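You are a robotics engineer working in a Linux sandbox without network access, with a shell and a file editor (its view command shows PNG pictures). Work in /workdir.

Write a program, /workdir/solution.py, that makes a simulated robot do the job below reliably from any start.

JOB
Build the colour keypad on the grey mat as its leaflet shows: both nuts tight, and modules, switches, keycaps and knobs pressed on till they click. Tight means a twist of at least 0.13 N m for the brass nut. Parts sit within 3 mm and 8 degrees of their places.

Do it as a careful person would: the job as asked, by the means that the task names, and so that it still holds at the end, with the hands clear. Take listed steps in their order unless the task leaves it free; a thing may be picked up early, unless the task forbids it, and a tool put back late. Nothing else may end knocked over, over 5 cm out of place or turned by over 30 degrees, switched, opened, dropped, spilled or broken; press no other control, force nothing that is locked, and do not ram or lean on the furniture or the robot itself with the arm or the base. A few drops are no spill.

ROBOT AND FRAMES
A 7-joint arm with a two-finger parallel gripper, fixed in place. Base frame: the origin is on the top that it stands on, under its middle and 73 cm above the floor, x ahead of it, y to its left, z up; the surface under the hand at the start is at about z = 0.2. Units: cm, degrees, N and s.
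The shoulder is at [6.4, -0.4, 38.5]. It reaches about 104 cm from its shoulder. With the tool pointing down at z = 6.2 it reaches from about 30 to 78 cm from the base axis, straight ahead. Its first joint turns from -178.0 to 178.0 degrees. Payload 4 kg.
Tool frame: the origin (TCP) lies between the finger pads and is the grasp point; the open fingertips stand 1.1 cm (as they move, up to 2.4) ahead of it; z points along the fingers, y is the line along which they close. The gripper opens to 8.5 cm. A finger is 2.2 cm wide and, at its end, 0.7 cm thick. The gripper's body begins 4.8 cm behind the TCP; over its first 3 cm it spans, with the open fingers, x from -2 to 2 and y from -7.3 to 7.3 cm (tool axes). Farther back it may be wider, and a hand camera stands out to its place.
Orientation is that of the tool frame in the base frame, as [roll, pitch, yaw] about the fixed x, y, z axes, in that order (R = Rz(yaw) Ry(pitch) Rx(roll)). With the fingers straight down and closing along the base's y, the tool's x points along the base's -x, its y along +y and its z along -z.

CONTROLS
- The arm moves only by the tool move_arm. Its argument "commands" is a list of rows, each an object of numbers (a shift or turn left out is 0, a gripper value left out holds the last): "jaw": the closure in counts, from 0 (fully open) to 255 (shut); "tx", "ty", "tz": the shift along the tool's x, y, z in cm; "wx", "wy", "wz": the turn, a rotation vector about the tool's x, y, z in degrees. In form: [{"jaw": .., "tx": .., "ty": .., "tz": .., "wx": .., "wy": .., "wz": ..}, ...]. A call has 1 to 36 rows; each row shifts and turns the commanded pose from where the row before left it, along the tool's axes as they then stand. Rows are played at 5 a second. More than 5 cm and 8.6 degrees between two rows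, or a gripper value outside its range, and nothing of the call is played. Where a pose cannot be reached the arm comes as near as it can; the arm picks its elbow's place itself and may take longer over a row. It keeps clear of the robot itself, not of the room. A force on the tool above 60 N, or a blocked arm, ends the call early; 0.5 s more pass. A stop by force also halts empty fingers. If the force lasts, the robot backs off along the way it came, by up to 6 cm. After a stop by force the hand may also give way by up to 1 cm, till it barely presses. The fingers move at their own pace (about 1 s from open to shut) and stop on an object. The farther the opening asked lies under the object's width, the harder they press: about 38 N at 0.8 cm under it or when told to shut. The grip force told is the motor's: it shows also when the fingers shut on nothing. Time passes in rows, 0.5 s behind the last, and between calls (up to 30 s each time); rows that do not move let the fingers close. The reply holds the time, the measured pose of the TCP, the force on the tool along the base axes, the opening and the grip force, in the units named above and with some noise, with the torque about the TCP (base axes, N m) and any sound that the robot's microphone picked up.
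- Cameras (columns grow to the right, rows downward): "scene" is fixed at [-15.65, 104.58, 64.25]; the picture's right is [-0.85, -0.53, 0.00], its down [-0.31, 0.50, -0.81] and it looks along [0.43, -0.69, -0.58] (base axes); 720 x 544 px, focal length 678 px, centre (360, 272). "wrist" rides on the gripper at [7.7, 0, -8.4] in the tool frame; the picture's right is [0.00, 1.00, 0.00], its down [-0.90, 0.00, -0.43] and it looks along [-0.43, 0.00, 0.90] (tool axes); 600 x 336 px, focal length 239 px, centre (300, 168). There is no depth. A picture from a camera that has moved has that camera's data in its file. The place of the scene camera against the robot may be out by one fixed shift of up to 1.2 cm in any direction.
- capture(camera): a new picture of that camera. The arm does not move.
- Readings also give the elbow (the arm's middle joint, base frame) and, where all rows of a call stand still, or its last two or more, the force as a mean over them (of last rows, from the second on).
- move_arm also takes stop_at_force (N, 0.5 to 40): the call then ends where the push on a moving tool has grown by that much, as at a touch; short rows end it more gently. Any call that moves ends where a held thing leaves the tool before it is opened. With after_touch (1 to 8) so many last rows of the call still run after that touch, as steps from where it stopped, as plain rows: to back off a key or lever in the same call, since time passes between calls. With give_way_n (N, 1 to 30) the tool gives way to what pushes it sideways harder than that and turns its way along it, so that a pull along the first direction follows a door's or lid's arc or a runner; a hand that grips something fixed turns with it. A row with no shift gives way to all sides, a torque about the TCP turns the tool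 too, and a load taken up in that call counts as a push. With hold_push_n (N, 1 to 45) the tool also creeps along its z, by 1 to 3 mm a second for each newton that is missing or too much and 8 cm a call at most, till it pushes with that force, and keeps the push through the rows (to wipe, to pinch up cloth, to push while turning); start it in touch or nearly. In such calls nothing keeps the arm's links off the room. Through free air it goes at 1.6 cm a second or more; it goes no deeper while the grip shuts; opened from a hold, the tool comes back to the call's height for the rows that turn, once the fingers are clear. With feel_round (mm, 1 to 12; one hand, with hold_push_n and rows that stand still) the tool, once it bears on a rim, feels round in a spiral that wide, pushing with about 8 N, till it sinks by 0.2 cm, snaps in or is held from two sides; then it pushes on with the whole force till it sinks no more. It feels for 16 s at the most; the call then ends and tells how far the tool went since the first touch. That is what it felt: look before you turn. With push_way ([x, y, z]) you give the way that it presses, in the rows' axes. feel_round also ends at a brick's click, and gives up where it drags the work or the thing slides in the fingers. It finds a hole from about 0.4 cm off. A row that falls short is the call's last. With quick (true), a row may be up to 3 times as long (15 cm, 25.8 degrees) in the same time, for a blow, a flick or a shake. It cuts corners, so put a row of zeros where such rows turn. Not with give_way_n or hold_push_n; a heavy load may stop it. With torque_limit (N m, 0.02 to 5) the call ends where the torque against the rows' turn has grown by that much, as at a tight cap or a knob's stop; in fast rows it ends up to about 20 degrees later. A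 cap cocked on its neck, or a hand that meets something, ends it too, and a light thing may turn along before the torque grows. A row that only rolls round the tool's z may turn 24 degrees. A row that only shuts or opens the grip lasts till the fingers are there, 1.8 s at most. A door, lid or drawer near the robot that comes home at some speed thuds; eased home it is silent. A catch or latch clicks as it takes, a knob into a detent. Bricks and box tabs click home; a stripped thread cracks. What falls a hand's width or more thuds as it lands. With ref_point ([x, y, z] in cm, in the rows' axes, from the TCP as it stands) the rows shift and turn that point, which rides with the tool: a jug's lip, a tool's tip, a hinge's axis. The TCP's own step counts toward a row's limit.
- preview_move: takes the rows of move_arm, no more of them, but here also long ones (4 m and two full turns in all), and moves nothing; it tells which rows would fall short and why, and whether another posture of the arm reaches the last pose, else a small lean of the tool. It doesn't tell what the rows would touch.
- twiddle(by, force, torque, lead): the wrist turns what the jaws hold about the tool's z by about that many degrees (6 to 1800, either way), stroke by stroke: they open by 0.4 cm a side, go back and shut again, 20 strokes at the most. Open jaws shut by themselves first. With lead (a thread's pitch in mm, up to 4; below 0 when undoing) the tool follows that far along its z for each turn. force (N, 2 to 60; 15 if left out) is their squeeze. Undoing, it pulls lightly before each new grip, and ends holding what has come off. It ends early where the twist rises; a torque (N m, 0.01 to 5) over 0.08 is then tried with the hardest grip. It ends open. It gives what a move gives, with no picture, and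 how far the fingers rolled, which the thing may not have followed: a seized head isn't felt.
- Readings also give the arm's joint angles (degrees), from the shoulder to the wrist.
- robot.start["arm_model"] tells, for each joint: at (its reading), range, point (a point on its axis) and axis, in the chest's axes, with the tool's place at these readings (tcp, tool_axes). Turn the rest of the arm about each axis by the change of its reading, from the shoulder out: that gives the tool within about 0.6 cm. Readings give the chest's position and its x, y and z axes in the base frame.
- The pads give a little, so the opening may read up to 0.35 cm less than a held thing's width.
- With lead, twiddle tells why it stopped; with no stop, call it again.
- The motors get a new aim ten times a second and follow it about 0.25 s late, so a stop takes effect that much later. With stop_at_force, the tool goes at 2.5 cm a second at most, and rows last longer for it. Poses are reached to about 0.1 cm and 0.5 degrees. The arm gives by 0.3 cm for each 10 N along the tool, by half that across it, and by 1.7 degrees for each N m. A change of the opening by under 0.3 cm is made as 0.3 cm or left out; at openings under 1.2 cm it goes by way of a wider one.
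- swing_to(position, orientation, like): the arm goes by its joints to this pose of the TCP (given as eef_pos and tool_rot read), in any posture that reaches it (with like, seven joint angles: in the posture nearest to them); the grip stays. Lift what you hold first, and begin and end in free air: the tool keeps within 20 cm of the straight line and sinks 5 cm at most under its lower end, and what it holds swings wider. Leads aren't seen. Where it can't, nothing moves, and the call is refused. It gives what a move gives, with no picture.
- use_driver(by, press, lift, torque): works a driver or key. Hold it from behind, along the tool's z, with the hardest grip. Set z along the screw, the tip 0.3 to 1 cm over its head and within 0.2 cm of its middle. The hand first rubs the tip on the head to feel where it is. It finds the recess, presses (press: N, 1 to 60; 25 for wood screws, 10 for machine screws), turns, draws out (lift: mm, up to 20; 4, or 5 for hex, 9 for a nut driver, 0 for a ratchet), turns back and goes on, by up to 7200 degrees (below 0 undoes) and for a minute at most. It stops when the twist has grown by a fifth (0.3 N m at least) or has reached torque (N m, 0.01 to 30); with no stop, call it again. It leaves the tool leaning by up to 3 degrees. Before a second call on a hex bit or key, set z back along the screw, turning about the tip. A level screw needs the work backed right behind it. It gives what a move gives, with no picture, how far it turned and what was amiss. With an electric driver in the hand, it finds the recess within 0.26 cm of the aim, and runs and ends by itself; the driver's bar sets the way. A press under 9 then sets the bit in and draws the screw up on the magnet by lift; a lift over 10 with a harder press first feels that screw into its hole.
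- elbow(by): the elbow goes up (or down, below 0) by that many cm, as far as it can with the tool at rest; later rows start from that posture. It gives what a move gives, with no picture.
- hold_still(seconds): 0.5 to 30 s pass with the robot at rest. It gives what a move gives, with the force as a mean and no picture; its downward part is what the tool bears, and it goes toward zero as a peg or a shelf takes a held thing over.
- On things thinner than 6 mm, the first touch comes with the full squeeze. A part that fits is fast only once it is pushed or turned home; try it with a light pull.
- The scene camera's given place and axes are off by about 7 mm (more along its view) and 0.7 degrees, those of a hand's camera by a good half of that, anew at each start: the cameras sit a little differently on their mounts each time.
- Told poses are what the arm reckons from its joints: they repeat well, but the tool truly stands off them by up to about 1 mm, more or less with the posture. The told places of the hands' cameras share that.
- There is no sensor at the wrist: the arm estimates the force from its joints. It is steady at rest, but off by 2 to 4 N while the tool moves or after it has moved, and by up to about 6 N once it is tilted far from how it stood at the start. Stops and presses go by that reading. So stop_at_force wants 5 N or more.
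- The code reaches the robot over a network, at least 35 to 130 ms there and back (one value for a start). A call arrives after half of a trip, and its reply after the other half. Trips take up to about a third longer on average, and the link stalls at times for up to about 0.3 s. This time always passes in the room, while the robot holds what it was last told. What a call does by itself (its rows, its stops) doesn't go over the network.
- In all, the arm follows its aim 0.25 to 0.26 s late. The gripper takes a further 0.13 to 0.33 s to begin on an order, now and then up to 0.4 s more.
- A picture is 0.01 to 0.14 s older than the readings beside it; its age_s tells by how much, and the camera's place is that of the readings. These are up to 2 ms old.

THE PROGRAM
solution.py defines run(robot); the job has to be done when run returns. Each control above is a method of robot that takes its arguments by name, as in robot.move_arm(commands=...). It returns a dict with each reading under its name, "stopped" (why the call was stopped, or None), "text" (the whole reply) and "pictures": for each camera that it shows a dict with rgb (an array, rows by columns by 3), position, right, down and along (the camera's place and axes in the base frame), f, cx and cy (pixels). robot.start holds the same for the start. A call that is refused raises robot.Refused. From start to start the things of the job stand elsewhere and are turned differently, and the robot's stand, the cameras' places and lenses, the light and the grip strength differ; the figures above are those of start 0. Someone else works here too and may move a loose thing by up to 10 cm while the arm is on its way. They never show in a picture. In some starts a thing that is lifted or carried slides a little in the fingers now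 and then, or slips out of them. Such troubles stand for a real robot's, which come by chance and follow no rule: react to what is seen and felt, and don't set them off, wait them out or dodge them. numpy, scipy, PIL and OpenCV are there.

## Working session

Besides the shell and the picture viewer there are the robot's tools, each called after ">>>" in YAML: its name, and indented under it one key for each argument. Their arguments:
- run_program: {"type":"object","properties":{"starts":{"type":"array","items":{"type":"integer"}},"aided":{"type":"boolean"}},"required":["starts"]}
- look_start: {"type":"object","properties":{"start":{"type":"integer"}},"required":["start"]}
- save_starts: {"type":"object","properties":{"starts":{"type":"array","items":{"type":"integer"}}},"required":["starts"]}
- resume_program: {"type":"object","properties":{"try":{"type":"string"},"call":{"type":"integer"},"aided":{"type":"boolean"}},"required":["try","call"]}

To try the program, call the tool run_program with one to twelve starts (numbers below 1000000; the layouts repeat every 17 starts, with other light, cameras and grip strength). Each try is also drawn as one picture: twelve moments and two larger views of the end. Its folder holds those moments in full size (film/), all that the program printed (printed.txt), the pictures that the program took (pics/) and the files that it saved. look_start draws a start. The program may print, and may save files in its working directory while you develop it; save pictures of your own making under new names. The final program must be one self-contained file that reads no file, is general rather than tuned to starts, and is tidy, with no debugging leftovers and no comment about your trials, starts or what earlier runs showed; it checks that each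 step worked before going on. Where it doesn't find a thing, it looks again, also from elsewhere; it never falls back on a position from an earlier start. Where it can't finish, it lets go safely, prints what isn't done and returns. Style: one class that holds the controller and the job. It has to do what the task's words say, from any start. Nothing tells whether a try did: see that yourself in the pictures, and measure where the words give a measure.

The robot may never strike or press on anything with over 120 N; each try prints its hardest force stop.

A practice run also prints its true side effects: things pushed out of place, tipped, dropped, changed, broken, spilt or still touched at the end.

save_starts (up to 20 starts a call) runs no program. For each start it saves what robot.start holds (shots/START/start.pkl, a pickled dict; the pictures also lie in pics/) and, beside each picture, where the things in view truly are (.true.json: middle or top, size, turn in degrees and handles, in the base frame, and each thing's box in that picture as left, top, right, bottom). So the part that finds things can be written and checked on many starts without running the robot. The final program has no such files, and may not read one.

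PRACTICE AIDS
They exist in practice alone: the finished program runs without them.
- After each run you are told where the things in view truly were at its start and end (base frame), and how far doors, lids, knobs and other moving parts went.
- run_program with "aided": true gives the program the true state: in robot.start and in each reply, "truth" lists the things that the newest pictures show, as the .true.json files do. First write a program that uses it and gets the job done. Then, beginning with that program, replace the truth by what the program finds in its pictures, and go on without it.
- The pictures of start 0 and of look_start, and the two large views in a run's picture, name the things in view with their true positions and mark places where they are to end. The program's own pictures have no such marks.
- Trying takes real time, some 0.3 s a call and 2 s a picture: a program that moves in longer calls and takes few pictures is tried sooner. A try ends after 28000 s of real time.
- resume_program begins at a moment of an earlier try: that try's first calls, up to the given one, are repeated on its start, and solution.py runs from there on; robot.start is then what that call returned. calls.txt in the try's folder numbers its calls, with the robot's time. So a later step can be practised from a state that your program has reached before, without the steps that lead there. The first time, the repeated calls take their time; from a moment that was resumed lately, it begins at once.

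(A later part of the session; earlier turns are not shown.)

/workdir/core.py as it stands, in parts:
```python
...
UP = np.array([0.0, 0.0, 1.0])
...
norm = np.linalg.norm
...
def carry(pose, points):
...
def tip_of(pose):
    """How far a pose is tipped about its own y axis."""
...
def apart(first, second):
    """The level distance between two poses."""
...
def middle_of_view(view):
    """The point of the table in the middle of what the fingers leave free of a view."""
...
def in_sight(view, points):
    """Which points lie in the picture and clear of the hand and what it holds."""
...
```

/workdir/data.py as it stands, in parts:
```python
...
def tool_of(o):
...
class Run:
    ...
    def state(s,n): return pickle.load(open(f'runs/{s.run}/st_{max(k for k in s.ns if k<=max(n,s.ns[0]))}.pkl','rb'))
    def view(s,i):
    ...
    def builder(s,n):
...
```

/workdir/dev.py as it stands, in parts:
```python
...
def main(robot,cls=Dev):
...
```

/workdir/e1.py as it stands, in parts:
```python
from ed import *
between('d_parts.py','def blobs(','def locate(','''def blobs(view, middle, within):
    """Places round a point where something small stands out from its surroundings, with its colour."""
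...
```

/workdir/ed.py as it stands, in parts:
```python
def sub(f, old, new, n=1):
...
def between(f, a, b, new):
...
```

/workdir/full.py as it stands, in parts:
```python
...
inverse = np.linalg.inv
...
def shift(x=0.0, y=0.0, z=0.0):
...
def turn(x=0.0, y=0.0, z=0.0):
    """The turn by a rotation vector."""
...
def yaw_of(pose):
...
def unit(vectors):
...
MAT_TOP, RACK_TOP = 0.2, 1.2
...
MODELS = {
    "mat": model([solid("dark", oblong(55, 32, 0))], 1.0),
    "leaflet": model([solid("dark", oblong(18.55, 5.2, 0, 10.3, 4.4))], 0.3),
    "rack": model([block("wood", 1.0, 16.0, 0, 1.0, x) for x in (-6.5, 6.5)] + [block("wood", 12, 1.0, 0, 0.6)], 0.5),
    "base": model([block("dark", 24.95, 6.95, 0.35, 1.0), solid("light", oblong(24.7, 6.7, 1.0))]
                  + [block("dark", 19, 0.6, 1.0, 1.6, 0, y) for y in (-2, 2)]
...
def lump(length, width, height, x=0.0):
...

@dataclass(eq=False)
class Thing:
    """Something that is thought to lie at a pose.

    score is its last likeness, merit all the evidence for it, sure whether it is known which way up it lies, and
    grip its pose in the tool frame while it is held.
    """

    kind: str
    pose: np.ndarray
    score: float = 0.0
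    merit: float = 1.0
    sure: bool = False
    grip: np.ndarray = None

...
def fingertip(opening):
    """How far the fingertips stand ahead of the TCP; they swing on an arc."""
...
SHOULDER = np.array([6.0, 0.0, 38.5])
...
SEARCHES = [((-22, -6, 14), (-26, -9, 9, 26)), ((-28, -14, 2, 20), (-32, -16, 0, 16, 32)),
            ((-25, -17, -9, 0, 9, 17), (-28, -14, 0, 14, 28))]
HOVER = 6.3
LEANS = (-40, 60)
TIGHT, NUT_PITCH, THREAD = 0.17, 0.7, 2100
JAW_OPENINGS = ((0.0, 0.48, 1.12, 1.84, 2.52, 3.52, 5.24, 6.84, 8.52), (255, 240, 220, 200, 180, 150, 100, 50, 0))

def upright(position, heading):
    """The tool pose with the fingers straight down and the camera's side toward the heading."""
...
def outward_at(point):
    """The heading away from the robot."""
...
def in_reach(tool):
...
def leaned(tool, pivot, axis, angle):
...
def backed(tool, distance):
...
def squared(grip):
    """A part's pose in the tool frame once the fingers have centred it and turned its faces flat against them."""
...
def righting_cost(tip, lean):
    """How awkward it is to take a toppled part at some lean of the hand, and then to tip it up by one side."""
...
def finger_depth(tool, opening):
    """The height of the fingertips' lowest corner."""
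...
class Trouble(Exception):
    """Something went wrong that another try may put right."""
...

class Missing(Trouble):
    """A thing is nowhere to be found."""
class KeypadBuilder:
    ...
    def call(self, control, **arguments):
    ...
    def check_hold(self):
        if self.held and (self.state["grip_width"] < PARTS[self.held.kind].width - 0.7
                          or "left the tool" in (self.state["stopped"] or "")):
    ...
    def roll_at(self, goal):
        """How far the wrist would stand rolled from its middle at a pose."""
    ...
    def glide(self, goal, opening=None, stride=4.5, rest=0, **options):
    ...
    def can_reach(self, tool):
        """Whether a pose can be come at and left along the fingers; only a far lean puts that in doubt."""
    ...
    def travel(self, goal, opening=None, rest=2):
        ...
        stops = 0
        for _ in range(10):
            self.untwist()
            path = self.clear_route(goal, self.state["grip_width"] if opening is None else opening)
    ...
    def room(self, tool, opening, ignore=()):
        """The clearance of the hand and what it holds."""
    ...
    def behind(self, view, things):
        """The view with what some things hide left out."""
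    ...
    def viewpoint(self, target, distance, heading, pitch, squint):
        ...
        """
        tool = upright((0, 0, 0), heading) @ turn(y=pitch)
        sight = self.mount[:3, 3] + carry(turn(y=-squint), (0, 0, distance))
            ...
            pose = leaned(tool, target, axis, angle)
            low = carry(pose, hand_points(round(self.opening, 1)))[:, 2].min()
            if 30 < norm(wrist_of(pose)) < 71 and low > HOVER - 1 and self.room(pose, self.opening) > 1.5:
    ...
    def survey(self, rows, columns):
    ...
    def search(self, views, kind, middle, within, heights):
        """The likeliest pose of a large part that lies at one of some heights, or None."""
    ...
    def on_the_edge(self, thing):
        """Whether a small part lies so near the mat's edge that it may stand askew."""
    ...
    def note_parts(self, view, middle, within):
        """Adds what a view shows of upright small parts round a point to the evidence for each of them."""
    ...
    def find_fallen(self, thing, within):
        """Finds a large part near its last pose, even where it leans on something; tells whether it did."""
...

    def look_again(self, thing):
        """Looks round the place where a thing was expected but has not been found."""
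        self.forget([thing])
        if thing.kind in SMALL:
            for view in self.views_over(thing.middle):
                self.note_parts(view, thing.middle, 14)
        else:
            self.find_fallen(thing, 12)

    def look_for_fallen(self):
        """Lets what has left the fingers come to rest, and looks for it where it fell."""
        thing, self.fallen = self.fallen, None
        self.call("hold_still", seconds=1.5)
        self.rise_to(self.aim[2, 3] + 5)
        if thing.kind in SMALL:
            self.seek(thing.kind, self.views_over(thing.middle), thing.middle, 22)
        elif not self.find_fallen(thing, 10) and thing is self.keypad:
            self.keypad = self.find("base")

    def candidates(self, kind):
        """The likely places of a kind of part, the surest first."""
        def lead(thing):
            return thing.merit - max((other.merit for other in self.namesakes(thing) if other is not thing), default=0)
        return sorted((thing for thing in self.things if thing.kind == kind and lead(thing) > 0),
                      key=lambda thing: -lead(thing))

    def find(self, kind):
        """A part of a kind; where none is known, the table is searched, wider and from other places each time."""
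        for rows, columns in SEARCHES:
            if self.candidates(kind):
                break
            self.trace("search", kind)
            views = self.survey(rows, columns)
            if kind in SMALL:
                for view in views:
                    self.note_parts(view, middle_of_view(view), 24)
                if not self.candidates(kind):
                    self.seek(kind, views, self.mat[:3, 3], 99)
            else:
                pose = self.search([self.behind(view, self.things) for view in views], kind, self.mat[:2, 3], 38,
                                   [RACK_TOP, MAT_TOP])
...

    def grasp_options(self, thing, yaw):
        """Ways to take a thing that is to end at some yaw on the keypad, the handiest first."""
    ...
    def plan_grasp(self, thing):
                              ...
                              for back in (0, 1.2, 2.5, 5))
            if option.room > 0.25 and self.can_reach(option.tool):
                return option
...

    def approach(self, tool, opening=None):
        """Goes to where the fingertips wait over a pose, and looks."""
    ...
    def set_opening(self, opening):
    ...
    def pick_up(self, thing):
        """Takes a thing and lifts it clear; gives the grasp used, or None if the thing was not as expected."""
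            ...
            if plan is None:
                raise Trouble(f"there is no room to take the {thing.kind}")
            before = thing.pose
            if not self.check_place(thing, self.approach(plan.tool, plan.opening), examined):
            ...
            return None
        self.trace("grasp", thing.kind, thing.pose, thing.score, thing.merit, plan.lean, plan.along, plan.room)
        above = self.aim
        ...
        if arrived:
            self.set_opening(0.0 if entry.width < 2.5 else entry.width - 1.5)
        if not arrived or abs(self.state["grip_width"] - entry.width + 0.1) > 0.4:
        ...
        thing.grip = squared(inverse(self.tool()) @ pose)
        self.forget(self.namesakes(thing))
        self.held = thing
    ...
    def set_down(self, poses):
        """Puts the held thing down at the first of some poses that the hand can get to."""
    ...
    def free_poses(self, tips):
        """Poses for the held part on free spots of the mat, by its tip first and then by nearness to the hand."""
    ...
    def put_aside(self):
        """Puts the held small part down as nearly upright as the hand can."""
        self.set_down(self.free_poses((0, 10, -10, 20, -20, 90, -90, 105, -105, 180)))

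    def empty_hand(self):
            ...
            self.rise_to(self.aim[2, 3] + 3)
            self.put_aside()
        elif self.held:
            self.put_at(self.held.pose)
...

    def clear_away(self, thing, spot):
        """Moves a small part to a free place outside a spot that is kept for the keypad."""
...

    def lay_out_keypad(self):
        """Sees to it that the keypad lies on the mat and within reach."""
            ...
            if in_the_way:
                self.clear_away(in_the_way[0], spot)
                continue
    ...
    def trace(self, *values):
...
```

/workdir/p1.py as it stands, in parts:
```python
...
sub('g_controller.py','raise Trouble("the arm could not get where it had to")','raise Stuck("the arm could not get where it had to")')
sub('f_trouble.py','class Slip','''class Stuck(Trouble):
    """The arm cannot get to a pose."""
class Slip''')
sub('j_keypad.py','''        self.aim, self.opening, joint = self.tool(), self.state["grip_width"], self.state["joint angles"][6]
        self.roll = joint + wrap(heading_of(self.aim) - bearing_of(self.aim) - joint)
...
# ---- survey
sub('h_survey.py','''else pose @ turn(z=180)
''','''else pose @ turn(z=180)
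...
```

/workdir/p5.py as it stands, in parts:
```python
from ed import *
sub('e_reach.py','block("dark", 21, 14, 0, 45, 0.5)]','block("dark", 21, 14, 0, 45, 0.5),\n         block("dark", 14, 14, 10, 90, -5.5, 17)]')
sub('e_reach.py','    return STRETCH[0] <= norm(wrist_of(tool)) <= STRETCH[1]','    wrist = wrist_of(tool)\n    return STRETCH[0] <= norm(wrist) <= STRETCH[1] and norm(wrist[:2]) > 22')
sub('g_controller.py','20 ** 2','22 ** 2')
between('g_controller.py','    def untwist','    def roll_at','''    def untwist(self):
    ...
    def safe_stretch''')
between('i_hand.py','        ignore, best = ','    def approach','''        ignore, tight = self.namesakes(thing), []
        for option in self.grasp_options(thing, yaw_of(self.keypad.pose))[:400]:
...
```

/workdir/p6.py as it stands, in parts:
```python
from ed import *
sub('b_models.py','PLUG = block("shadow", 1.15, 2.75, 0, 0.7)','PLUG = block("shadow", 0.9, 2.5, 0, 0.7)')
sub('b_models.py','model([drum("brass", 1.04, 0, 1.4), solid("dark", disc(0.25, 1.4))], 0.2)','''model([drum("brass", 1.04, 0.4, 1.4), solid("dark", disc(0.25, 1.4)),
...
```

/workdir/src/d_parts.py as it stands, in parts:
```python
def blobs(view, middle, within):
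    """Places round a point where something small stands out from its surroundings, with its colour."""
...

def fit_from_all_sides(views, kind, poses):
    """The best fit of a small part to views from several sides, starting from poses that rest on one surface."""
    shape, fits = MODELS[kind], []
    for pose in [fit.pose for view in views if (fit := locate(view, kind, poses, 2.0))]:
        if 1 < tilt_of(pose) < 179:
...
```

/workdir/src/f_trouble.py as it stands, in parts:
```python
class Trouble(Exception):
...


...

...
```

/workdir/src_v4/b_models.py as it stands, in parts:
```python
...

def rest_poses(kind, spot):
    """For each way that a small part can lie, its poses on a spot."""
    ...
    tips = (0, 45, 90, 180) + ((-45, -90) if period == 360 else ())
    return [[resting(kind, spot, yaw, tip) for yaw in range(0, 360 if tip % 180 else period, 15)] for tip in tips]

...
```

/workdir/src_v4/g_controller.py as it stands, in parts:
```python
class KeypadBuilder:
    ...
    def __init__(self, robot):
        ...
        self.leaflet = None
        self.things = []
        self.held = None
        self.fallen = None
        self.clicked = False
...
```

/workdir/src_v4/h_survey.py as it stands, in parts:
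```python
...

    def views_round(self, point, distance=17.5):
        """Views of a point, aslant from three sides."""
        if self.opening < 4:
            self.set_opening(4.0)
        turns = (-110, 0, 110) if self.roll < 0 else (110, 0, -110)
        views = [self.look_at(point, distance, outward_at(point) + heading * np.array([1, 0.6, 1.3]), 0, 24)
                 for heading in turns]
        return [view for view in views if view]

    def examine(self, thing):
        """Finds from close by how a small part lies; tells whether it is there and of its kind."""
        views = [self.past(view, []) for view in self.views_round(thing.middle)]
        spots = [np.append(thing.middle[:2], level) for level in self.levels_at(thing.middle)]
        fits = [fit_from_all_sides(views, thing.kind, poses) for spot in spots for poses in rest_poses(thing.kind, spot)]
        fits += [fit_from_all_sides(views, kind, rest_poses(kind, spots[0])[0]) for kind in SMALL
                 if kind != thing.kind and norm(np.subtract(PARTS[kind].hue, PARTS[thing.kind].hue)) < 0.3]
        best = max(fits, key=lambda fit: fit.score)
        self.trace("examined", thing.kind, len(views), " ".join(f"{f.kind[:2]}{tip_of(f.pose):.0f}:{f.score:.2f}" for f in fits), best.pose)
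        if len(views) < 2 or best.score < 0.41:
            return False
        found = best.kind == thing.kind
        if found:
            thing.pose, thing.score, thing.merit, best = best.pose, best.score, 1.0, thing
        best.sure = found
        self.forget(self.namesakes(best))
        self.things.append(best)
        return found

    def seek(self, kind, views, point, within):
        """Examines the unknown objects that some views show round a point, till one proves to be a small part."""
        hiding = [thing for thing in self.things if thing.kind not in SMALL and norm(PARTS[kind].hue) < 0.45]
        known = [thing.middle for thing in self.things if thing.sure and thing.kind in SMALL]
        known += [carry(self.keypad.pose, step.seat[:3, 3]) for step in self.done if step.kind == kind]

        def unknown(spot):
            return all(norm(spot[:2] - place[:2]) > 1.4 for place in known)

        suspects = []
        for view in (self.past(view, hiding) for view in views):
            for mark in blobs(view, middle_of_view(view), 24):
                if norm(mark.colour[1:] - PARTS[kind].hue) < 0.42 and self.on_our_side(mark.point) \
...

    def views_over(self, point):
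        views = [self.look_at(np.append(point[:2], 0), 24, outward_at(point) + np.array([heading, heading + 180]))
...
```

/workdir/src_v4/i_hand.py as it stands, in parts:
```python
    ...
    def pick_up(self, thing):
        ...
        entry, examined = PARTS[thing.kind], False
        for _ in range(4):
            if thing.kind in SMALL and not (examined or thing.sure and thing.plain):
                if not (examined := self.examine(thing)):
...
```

```bash
cd /workdir; cat > e2.py <<'EOF'
from ed import *
between('h_survey.py','    def views_round(','    def views_over(','''    def views_round(self, point, distance=17.5):
        """Views of a point, aslant from three sides."""
        self.rise_to(HOVER + 2)
        if self.opening < 8:
            self.set_opening(8.5)
        turns = (-110, 0, 110) if self.roll < 0 else (110, 0, -110)
        views = [self.look_at(point, distance, outward_at(point) + heading * np.array([1, 0.6, 1.3]), 0, 24)
                 for heading in turns]
        return [view for view in views if view]

    def examine(self, thing):
        """Finds from close by how a small part lies; tells whether it is there and of its kind."""
        views = [self.past(view, []) for view in self.views_round(thing.middle)]
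        spots = [np.append(thing.middle[:2], level) for level in self.levels_at(thing.middle)]
        fits = [fit_from_all_sides(views, thing.kind, poses) for spot in spots for poses in rest_poses(thing.kind, spot)]
        fits = [fit for fit in fits if not self.buried(fit)] or [Thing(thing.kind, thing.pose)]
        best = max(fits, key=lambda fit: fit.score - 0.07 * fit.toppled)
        rivals = [fit_from_all_sides(views, kind, rest_poses(kind, np.append(best.middle[:2], spots[0][2]))[0])
                  for kind in SMALL if kind != thing.kind and norm(np.subtract(PARTS[kind].hue, PARTS[thing.kind].hue)) < 0.3]
        best = max([best] + [rival for rival in rivals if norm(rival.middle - best.middle) < 1.2],
                   key=lambda fit: fit.score)
        self.trace("examined", thing.kind, len(views), " ".join(f"{f.kind[:2]}{tip_of(f.pose):.0f}:{f.score:.2f}" for f in fits + rivals), best.pose)
        if len(views) < 2 or best.score < 0.38 or best.kind != thing.kind:
            self.letdowns.append(Thing(thing.kind, thing.pose))
            return False
        self.forget(self.namesakes(best) + [thing])
        self.letdowns = [other for other in self.letdowns if apart(other.pose, best.pose) > 2]
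        thing.pose, thing.score, thing.merit, thing.sure = best.pose, best.score, 5.0, True
        self.things.append(thing)
        return True

    def buried(self, thing):
        """Whether a small part would lie inside a large one."""
        return self.clearances(thing.middle[None], [other for other in self.things if other.kind in SMALL])[0] < 0.3

    def suspects(self, kind, views, point, within, known):
        """Fits of a small part to whatever some views show round a point that is not known, the likeliest first."""
        spots = [np.append(mark.point[:2], self.floor_at(mark.point)) for view in views
                 for mark in blobs(self.past(view, known), middle_of_view(view), 24)
                 if norm(mark.colour[1:] - PARTS[kind].hue) < 0.8 and self.on_our_side(mark.point)]
        for top in carry(self.keypad.pose, list(product(np.arange(-11, 12, 2.2), (-2, 0, 2), [0]))):
            spots.append(np.append(top[:2], self.levels_at(top)[-1]))
        tried, fits = [], []
        for spot in spots:
            if norm(spot[:2] - point[:2]) < within and all(norm(spot - other) > 1.2 for other in tried):
                tried.append(spot)
                near = sorted((view for view in views if in_sight(view, spot[None] + UP)[0]),
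                              key=lambda view: norm(view.camera[:3, 3] - spot))[:3]
                fit = fit_from_all_sides(near, kind, sum(rest_poses(kind, spot, 30), []), 1.2)
                fit.merit = fit.score - 0.1 * (len(near) < 2) - norm(spot[:2] - point[:2]) / 150
                if fit.score > 0.25 and not self.buried(fit) and all(
                        norm(fit.middle - thing.middle) > 1.2 for thing in known if thing.kind in SMALL):
                    fits.append(fit)
        return sorted(fits, key=lambda fit: -fit.merit)

    def seek(self, kind, views, point, within, known):
        """Examines the unknown objects that some views show round a point, till one proves to be a small part."""
        suspects, looked = self.suspects(kind, views, point, within, known), []
        self.trace("suspects", kind, " ".join(f"{fit.score:.2f}@{fit.middle[0]:.0f},{fit.middle[1]:.0f}" for fit in suspects[:14]))
        for suspect in suspects:
            if len(looked) < 4 and not self.refuted(suspect) and all(norm(suspect.middle - at) > 1.5 for at in looked):
                looked.append(suspect.middle)
                if self.examine(suspect):
                    return True
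        return False

    def refuted(self, thing):
        """Whether a close look has twice failed to show such a part at its place."""
        return sum(other.kind == thing.kind and apart(other.pose, thing.pose) < 1.5 for other in self.letdowns) > 1

''')
sub('d_parts.py','def fit_from_all_sides(views, kind, poses):','def fit_from_all_sides(views, kind, poses, reach=2.0):')
sub('d_parts.py','poses, 2.0))]','poses, reach))]')
sub('b_models.py','def rest_poses(kind, spot):','def rest_poses(kind, spot, stride=15):')
sub('b_models.py','else period, 15)]','else period, stride)]')
sub('g_controller.py','        self.things = []\n','        self.things = []\n        self.letdowns = []\n')
EOF
python3 e2.py; ./build.sh; cat > t11.py <<'EOF'
from t9 import *
def one(c):
    run,n,kind,p=c
    R,V=views(run,n,2); b=R.builder(n); b.letdowns=[]; b.held=None
    p=np.array(p)
    # drop the entry of the part that was taken
    i=next(j for j in range(n,0,-1) if R.L[j][0]=='move_arm' and R.L[j][2]['gripper_force']>5 and R.L[j-1][2].get('gripper_force',9)<5); t=tool_of(R.L[i][2])
    b.things=[x for x in b.things if x.kind not in SMALL or apart(x.pose,t)>2]
    t0=time.time(); pt=middle_of_view(V[0])
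    F=b.suspects(kind,V,pt,22,b.things)
    return f'{run} {n} {kind} {p} '+' '.join(f"{f.score:.2f}@{f.middle[0]:.0f},{f.middle[1]:.0f},{f.middle[2]:.0f}{'*'*int(norm(f.middle[:2]-p[:2])<1.3)}" for f in F[:6])+f' {time.time()-t0:.0f}s'
if __name__=='__main__':
    import multiprocessing
    with multiprocessing.Pool(2) as pool: print('\n'.join(pool.map(one,SEEK)))
EOF
OMP_NUM_THREADS=1 python3 t11.py
```

```text
025_start22 446 radio [ 50.7 -20.3   1.2] 0.56@51,-20,1* 0.42@45,-22,3 0.42@42,-23,3 0.44@40,-26,4 0.38@47,-19,4 0.39@44,-22,4 17s
025_start31 217 nut [20.4 53.7  0.9] 0.65@24,50,1 0.37@20,42,4 0.33@20,53,1* 0.37@20,42,4 0.32@20,46,4 0.34@20,41,4 3s
025_start31 316 screen [26.3 50.2  1.7] 0.70@20,50,4 0.57@20,42,3 0.57@15,46,1 0.55@17,40,4 0.46@22,50,3 0.48@17,45,3 10s
025_start22 150 nut [ 49.2 -23.    3.4] 0.55@49,-23,4* 0.54@49,-23,3* 0.41@45,-22,4 0.42@45,-22,4 0.26@44,-21,4 0.27@45,-23,4 3s
025_start22 338 nut [ 45.5 -23.3   3.6] 0.56@46,-23,3* 0.56@46,-23,3* 0.55@46,-23,4* 0.40@45,-23,4* 0.37@42,-23,4 0.26@45,-21,4 3s
025_start17 140 nut [26.3 55.8  1.2] 0.62@26,56,1* 0.36@22,49,4 0.31@23,51,4 0.30@23,51,4 0.29@23,49,4 0.28@22,47,4 4s
025_start18 1419 switch [ 25.2 -33.4   1. ] 0.76@28,-37,1 0.58@25,-33,1* 0.47@24,-46,3 0.38@23,-36,4 0.36@23,-39,4 0.35@23,-40,4 4s
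025_start18 161 nut [ 23.1 -29.5   1.3] 0.74@28,-34,1 0.40@21,-39,4 0.34@23,-30,1* 0.31@25,-33,1 0.30@21,-42,4 0.31@22,-43,4 3s
025_start17 306 nut [32.1 54.9  0.9] 0.68@32,55,1* 0.82@19,60,1 0.33@23,51,4 0.29@23,52,4 0.28@23,48,3 0.26@23,48,4 3s
025_start22 733 switch [ 60.5 -30.2   1. ] 0.69@51,-29,1 0.63@38,-25,3 0.64@38,-25,3 0.55@47,-25,3 0.53@49,-24,3 0.55@43,-25,3 4s
```

```bash
cd /workdir; cat > t12.py <<'EOF'
from t9 import *
import re
C=[]
for run in ('025_start22','025_start31','025_start17','025_start18'):
    n=0; step=0
    for l in open(f'runs/{run}/log.txt'):
        if l[0]=='#': n=int(l[1:].split()[0])
        if l.startswith('====='): step=int(l.split()[1])
        m=re.match(r'> examined (\w+) 3 .*\((.*?),(.*?),(.*?) y',l)
        if m and step>2: C.append((run,n,step,m[1],np.array([float(m[2]),float(m[3]),1])))
def one(c):
    run,n,step,kind,p=c
    R,V=views(run,n,3); b=R.builder(n); b.letdowns=[]; b.held=None
    out=f'{run} {n} s{step} {kind} {p} '
    for k in ('nut','screen','switch','white','knob'):
        F=[f for f in b.suspects(k,V,p,7,b.things) if f.middle[2]>2.6]
        out+=f' {k}:'+','.join(f"{f.score:.2f}@{carry(inverse(b.keypad.pose),f.middle)[0]:.0f}/{tip_of(f.pose):.0f}" for f in F[:1])
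    return out
if __name__=='__main__':
    D=[];last={}
    for c in C:
        R,_=views(c[0],c[1],1); b=R.builder(c[1]); q=carry(inverse(b.keypad.pose),c[4])
        if abs(q[0])<13 and abs(q[1])<7 and (c[0],c[2],round(q[0]/3)) not in last: D.append(c); last[c[0],c[2],round(q[0]/3)]=1
    print(len(C),len(D))
    import multiprocessing
    with multiprocessing.Pool(2) as pool: print('\n'.join(pool.map(one,D[:16])))
EOF
OMP_NUM_THREADS=1 python3 t12.py
```

```text
218 10
025_start22 165 s3 nut [ 43.93 -22.5    1.  ]  nut:0.62@-12/0 screen:0.36@-7/0 switch:0.54@-2/86 white:0.44@-2/91 knob:0.33@-7/87
025_start22 316 s4 nut [ 47.67 -21.41   1.  ]  nut:0.56@-12/-0 screen:0.35@-7/52 switch:0.40@-7/91 white:0.38@-6/89 knob:0.52@-4/89
025_start22 322 s4 nut [ 49.23 -23.02   1.  ]  nut:0.55@-12/-0 screen:0.42@-7/38 switch:0.47@-6/90 white:0.31@-6/43 knob:0.43@-7/89
025_start22 351 s4 nut [ 30.66 -29.67   1.  ]  nut: screen:0.34@12/0 switch: white: knob:0.37@5/-180
025_start22 749 s7 switch [ 44.65 -15.5    1.  ]  nut:0.41@-11/53 screen:0.29@-8/48 switch:0.35@-10/88 white:0.33@-5/47 knob:0.40@-8/180
025_start31 384 s6 screen [26.52 47.97  1.  ]  nut: screen:0.33@-10/48 switch: white: knob:0.26@-12/93
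025_start17 177 s3 nut [25.73 55.78  1.  ]  nut: screen:0.42@-8/46 switch:0.41@-8/49 white:0.34@-8/91 knob:0.42@-8/92
025_start17 231 s4 nut [25.74 55.74  1.  ]  nut: screen:0.40@-8/45 switch:0.46@-12/93 white:0.48@-11/93 knob:0.40@-7/92
025_start18 303 s4 nut [ 27.35 -52.86   1.  ]  nut: screen:0.33@4/-180 switch:0.30@2/94 white:0.37@3/85 knob:0.36@2/-180
025_start18 1431 s7 switch [ 27.54 -36.77   1.  ]  nut:0.29@-7/95 screen:0.35@-12/99 switch: white:0.27@-5/49 knob:
```

```bash
cd /workdir; cat > e3.py <<'EOF'
from ed import *
between('h_survey.py','    def examine(','    def views_over(','''    def weigh(self, fit):
        """Takes off a fit's score what chance adds on the keypad's busy top, and all of it inside a large part."""
        buried = self.clearances(fit.middle[None], [thing for thing in self.things if thing.kind in SMALL])[0] < 0.3
        fit.score = 0.0 if buried else fit.score - 0.12 * (fit.middle[2] > 2.6)
        return fit

    def examine(self, thing):
        """Finds from close by how a small part lies; tells whether it is there and of its kind."""
        kind, views = thing.kind, [self.past(view, []) for view in self.views_round(thing.middle)]
        levels = self.levels_at(thing.middle)
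        fits = [self.weigh(fit_from_all_sides(views, kind, poses)) for level in levels
                for poses in rest_poses(kind, np.append(thing.middle[:2], level))]
        best = max(fits, key=lambda fit: fit.score - 0.07 * fit.toppled)
        rivals = [fit_from_all_sides(views, other, rest_poses(other, np.append(best.middle[:2], levels[0]))[0])
                  for other in SMALL if other != kind and norm(np.subtract(PARTS[other].hue, PARTS[kind].hue)) < 0.3]
        self.trace("examined", thing.kind, len(views), " ".join(f"{f.kind[:2]}{tip_of(f.pose):.0f}:{f.score:.2f}" for f in fits + rivals), best.pose)
        if len(views) < 2 or best.score < 0.38 or any(
                rival.score > best.score and norm(rival.middle - best.middle) < 1.2 for rival in rivals):
            return False
        self.forget([*self.namesakes(best), thing])
        thing.pose, thing.score, thing.merit, thing.sure = best.pose, best.score, PROVEN, True
        self.things.append(thing)
        return True

    def letdowns_at(self, thing):
        """How often such a part has been expected in vain at a thing's place."""
        return sum(kind == thing.kind and norm(place[:2] - thing.middle[:2]) < 1.5 for kind, place in self.letdowns)

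    def suspects(self, kind, views, point, within, known):
        """Fits of a small part to whatever some views show round a point that is not known, the likeliest first."""
        spots = [np.append(mark.point[:2], self.floor_at(mark.point)) for view in views
                 for mark in blobs(self.past(view, known), middle_of_view(view), 24)
                 if norm(mark.colour[1:] - PARTS[kind].hue) < 0.8 and self.on_our_side(mark.point)]
        spots += [np.append(top[:2], self.levels_at(top)[-1])
                  for top in carry(self.keypad.pose, list(product(np.arange(-11, 12, 2.2), (-2, 0, 2), [0])))]
        tried, fits = [], []
        for spot in spots:
            if norm(spot[:2] - point[:2]) < within and all(norm(spot - other) > 1.2 for other in tried):
                tried.append(spot)
                near = sorted((view for view in views if in_sight(view, spot[None] + UP)[0]),
                              key=lambda view: norm(view.camera[:3, 3] - spot))[:3]
                fit = self.weigh(fit_from_all_sides(near, kind, sum(rest_poses(kind, spot, 30), []), 1.2))
                fit.merit = (fit.score - 0.1 * (len(near) < 2) - 0.15 * self.letdowns_at(fit)
                             - norm(spot[:2] - point[:2]) / 200)
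                if fit.score > 0.25 and all(norm(fit.middle - thing.middle) > 1.2 for thing in known):
                    fits.append(fit)
        return sorted(fits, key=lambda fit: -fit.merit)

    def seek(self, kind, views, point, within, known):
        """Examines the unknown objects that some views show round a point, till one proves to be a small part."""
        suspects, looked = self.suspects(kind, views, point, within, known), []
        self.trace("suspects", kind, " ".join(f"{fit.score:.2f}@{fit.middle[0]:.0f},{fit.middle[1]:.0f}" for fit in suspects[:14]))
        for suspect in suspects:
            if len(looked) < 4 and all(norm(suspect.middle - place) > 1.5 for place in looked):
                if self.examine(suspect):
                    return
                looked.append(suspect.middle)
                self.letdowns.append((kind, suspect.middle))

''')
between('h_survey.py','    def look_again(',None,'''    def look_again(self, thing):
        """Looks round the place where a thing was expected but has not been found."""
        self.forget([thing])
        if thing.kind not in SMALL:
            self.find_fallen(thing, 12)
            return
        self.letdowns.append((thing.kind, thing.middle))
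        views = self.views_over(thing.middle)
        for view in views:
            self.note_parts(view, thing.middle, 14)
        if not self.candidates(thing.kind):
            self.seek(thing.kind, views, thing.middle, 12, [other for other in self.things if other.sure])

    def look_for_fallen(self):
        """Lets what has left the fingers come to rest, and looks for it where it fell."""
        thing, self.fallen = self.fallen, None
        self.call("hold_still", seconds=1.5)
        self.rise_to(self.aim[2, 3] + 5)
        if thing.kind in SMALL:
            point = np.append(thing.middle[:2], 1)
            self.seek(thing.kind, self.views_round(point, 23), point, 22, self.things)
        elif not self.find_fallen(thing, 10) and thing is self.keypad:
            self.keypad = self.find("base")

    def candidates(self, kind):
        """The likely places of a kind of part, the surest first."""
        def lead(thing):
            return thing.merit - max((other.merit for other in self.namesakes(thing) if other is not thing), default=0)
        return sorted((thing for thing in self.things if thing.kind == kind and lead(thing) > 0
                       and (thing.merit > PROVEN - 1 or self.letdowns_at(thing) < 2)), key=lambda thing: -lead(thing))

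    def find(self, kind):
        """A part of a kind; where none is known, the table is searched, wider and from other places each time."""
        for rows, columns in SEARCHES:
            if self.candidates(kind):
                break
            self.trace("search", kind)
            views = self.survey(rows, columns)
            if kind in SMALL:
                for view in views:
                    self.note_parts(view, middle_of_view(view), 24)
                if not self.candidates(kind):
                    self.seek(kind, views, self.mat[:3, 3], 99, [thing for thing in self.things if thing.kind not in SMALL
                                                                 or thing.sure and rows == SEARCHES[0][0]])
            else:
                pose = self.search([self.behind(view, self.things) for view in views], kind, self.mat[:2, 3], 38,
                                   [RACK_TOP, MAT_TOP])
                if pose is not None:
                    self.things.append(Thing(kind, pose, sure=True))
        if not self.candidates(kind):
            raise Missing(f"the {kind} was not found")
        return self.candidates(kind)[0]

''')
sub('e_reach.py','HOVER = 6.3\n','HOVER = 6.3\nPROVEN = 5.0\n')
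between('g_controller.py','        tool = upright((0, 0, 0), heading) @ turn(y=pitch)','            low = carry(pose, hand','''        axes = upright((0, 0, 0), heading) @ turn(y=pitch)
        axis = np.cross(UP, unit(np.append(target[:2] - SHOULDER[:2], 0)))
        for farther, angle in product((0, 3, 7), sorted(range(-44, 45, 4), key=abs)):
            sight = self.mount[:3, 3] + carry(turn(y=-squint), (0, 0, distance + farther))
            pose = leaned(shift(*(target - carry(axes, sight))) @ axes, target, axis, angle)
''')
sub('g_controller.py','self.state["grip_width"] < PARTS[self.held.kind].width - 0.7','self.state["grip_width"] < self.opening + 0.6')
between('i_hand.py','    def grasp_options(','    def approach(','''    def stances(self, centre, axes, width, leans):
        """The tool poses within reach that have the fingertips just past a point, at some leans."""
        straight = shift(*centre) @ axes @ shift(z=fingertip(width) - 0.5) @ turn(x=180)
        for lean in leans:
            tool = leaned(straight, centre, straight[:3, 1], lean)
            tool = backed(tool, max(0, self.floor_at(centre) + 0.05 - finger_depth(tool, width)) / -tool[2, 2])
            roll = abs(self.roll_at(tool))
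            if in_reach(tool) and in_reach(backed(tool, 5)) and roll < 190 - 1.5 * abs(lean):
                yield tool, lean, roll

    def square_grasps(self, thing):
        """Ways to take a thing by the sides that it is fitted by, the handiest first."""
        entry, small, options = PARTS[thing.kind], thing.kind in SMALL, []
        grips = [0.1] if small and self.on_the_edge(thing) else {entry.grip, max(entry.grip, 0.05)}
        leans = range(LEANS[0], LEANS[1] + 1, 5) if small else range(-30, 31, 5)
        for spin in range(0, 360, min(entry.period, 180)):
            pose = thing.pose @ turn(z=spin)
            if small and abs(pose[2, 1]) > 0.1:
                continue
            later = abs(self.roll_at(upright(self.keypad.pose[:3, 3], yaw_of(self.keypad.pose) + spin)))
            axes = turn(z=yaw_of(pose)) if small else shift(*-pose[:3, 3]) @ pose
            for grip, along in product(grips, [0] if small else np.arange(-10, 10.1, 0.5)):
                centre = thing.middle if small and thing.toppled else carry(pose, (along, 0, grip + 0.5))
                for tool, lean, roll in self.stances(centre, axes, entry.width, leans):
                    if small and thing.toppled:
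                        cost = righting_cost(tip_of(pose), lean) + roll / 10
                    else:
                        cost = (0.5 * abs(lean) + 8 * bool(lean) + 2 * abs(along)
                                + max(roll, later * (entry.period == 360)) / 60)
                    options += [Grasp(tool, min(entry.width + 2 * gap, 8.5), lean, spin * (entry.period < 180),
                                      cost + extra + 20 * max(0, grip - entry.grip)) for gap, extra in ((0.7, 0), (0.35, 3))]
        return sorted(options, key=lambda option: option.cost)[:400]

    def rough_grasps(self, thing):
        """Ways to take a small part anyhow, only to move it to a better place."""
        corners, options = carry(thing.pose, MODELS[thing.kind].corners), []
        for spin, offset in product(range(0, 360, 30), (0, -0.7, 0.7)):
            axes = turn(z=yaw_of(thing.pose) + spin)
            width = np.ptp(corners @ axes[:3, 1])
            for tool, lean, roll in self.stances(thing.middle + offset * axes[:3, 0], axes, width, range(-30, 31, 15)):
                cost = abs(lean) + 15 * abs(offset) + 15 * bool(spin % 90) + roll / 60
                options.append(Grasp(tool, width + 0.8, lean, 0, cost, rough=True))
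        return sorted(options, key=lambda option: option.cost)

    def room_for(self, grasp, ignore):
        """The clearance of the hand on the last of its way to a grasp."""
        return min(self.room(backed(grasp.tool, back), grasp.opening, ignore) - 0.1 * back for back in (0, 1.2, 2.5, 5))

    def plan_grasp(self, thing, ignore=()):
        """The handiest way to take a thing that keeps the hand clear of the others, or None."""
        tight = []
        for option in self.square_grasps(thing) + (self.rough_grasps(thing) if thing.kind in SMALL else []):
            option.room = self.room_for(option, [*self.namesakes(thing), *ignore])
            if option.room > (0.05 if option.rough else 0.25) + 0.2 * option.rough and self.can_reach(option.tool):
                return option
            if -0.1 < option.room <= 0.25:
                tight.append(option)
        tight.sort(key=lambda option: -option.room)
        return next((option for option in tight if self.can_reach(option.tool)), None)

    def clear_away(self, thing, kept):
        """Moves a small part to a free place, away from a thing that stands for the room to be kept."""
        if self.pick_up(thing):
            self.things.append(kept)
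            try:
                self.put_aside()
            finally:
                self.forget([kept])
        else:
            self.look_again(thing)

    def make_room(self, thing):
        """Moves away a small part that keeps the hand from another thing; tells whether there was one."""
        others = [other for other in self.things if other.kind in SMALL and other not in self.namesakes(thing)]
        grasp = self.plan_grasp(thing, others)
        for other in others if grasp else []:
            rest = [third for third in self.things if third is not other]
            if self.room_for(grasp, rest) < 0.25 and self.plan_grasp(other):
                kept = Thing(thing.kind, shift(*thing.middle[:2]), merit=0.0)
                kept.bulk = lump(10, 10, 2)
                self.clear_away(other, kept)
                return True
        return False

''')
sub('i_hand.py','option.room > (0.05 if option.rough else 0.25) + 0.2 * option.rough and','option.room > 0.25 and')
between('i_hand.py','''                raise Trouble(f"there is no room to take''','            before = thing.pose','''                raise Hemmed(f"there is no room to take the {thing.kind}")
''')
sub('i_hand.py','plan.lean, plan.along, plan.room)','plan.lean, plan.rough, plan.room)')
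between('i_hand.py','''            self.set_opening(0.0 if entry.width''','        self.forget(self.namesakes(thing))','''            self.set_opening(0.0 if plan.rough or entry.width < 2.5 else entry.width - 1.5)
        width = self.state["grip_width"]
        if not arrived or (width < 0.8 if plan.rough else abs(width - entry.width + 0.1) > 0.4):
            self.set_opening(plan.opening)
            self.glide(above)
            return None
        thing.grip = inverse(self.tool()) @ thing.pose @ turn(z=plan.spin)
        if not plan.rough:
            thing.grip = squared(thing.grip)
''')
sub('i_hand.py','''        self.set_down(self.free_poses((0, 10, -10, 20, -20, 90, -90, 105, -105, 180)))''','''        square = abs(self.held.grip[1, 1]) > 0.99
        self.set_down(self.free_poses((0, 10, -10, 20, -20, 90, -90, 105, -105, 180) if square else
                                      (tip_of(self.held.pose),)))''')
between('i_hand.py','''        for _ in range(10):
            thing = self.find(kind)''','''                self.put_aside()
            else:''','''        for _ in range(12):
            thing = self.find(kind)
            try:
                plan = self.pick_up(thing)
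            except Hemmed:
                self.trace("hemmed", kind, thing.pose)
                if self.make_room(thing):
                    continue
                plan = None
            if plan is None:
                self.trace("missed", kind, thing.pose, thing.score)
                self.look_again(thing)
            elif kind in SMALL and (plan.lean or plan.rough or thing.toppled or self.on_the_edge(thing)):
''')
between('j_keypad.py','    def clear_away(','    def lay_out_keypad(','')
sub('j_keypad.py','self.clear_away(in_the_way[0], spot)','self.clear_away(in_the_way[0], Thing("base", spot))')
sub('f_trouble.py','class Missing(','''class Hemmed(Trouble):
    """Other things keep the hand from a part."""


class Missing(''')
sub('e_reach.py','def upright(position','''@dataclass
class Grasp:
    """A way to take a thing. spin turns the thing's frame to the pair of sides that the fingers meet."""

    tool: np.ndarray
    opening: float
    lean: float
    spin: float
    cost: float
    rough: bool = False
    room: float = 0.0


def upright(position''')
EOF
python3 e3.py; ./build.sh; python3 -c "import full"; grep -n "self.opening" full.py
```

```text
847:        self.opening = self.state["grip_width"]
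894:                self.opening = opening
911:        if self.held and (self.state["grip_width"] < self.opening + 0.6
1005:            room = min((self.room(pose, self.opening) for pose in path if pose[2, 3] > lowest - 0.01), default=9)
1016:        return self.can_follow(self.clear_route(backed(tool, 6), self.opening) + [backed(tool, 3), tool])
1093:            low = carry(pose, hand_points(round(self.opening, 1)))[:, 2].min()
1094:            if 30 < norm(wrist_of(pose)) < 71 and low > HOVER - 1 and self.room(pose, self.opening) > 1.5:
1282:        if self.opening < 8:
1517:        tips = carry(tool, (0, 0, fingertip(self.opening if opening is None else opening)))
1814:        self.aim, self.opening = self.tool(), self.state["grip_width"]
```

```bash
cd /workdir; cat > e4.py <<'EOF'
from ed import *
between('i_hand.py','''            if plan is None:
                raise Hemmed''','            before = thing.pose','''            if plan is None:
                self.trace("hemmed", thing.kind, thing.pose)
                if self.make_room(thing):
                    continue
                return None
''')
between('i_hand.py','''            try:
                plan = self.pick_up(thing)''','''            if plan is None:
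                self.trace("missed"''','''            plan = self.pick_up(thing)
''')
sub('i_hand.py','''        for _ in range(4):
            if thing.kind in SMALL and not (exam''','''        for _ in range(5):
            if thing.kind in SMALL and not (exam''')
between('f_trouble.py','class Hemmed','class Missing','')
EOF
python3 e4.py; ./build.sh; python3 -c "import full"; cat > solution.py <<'EOF'
import sys; sys.path.insert(0,'/workdir')
def run(robot):
    import dev
    dev.Dev.short=False
    dev.main(robot)
EOF
```

```text
(no output)
```

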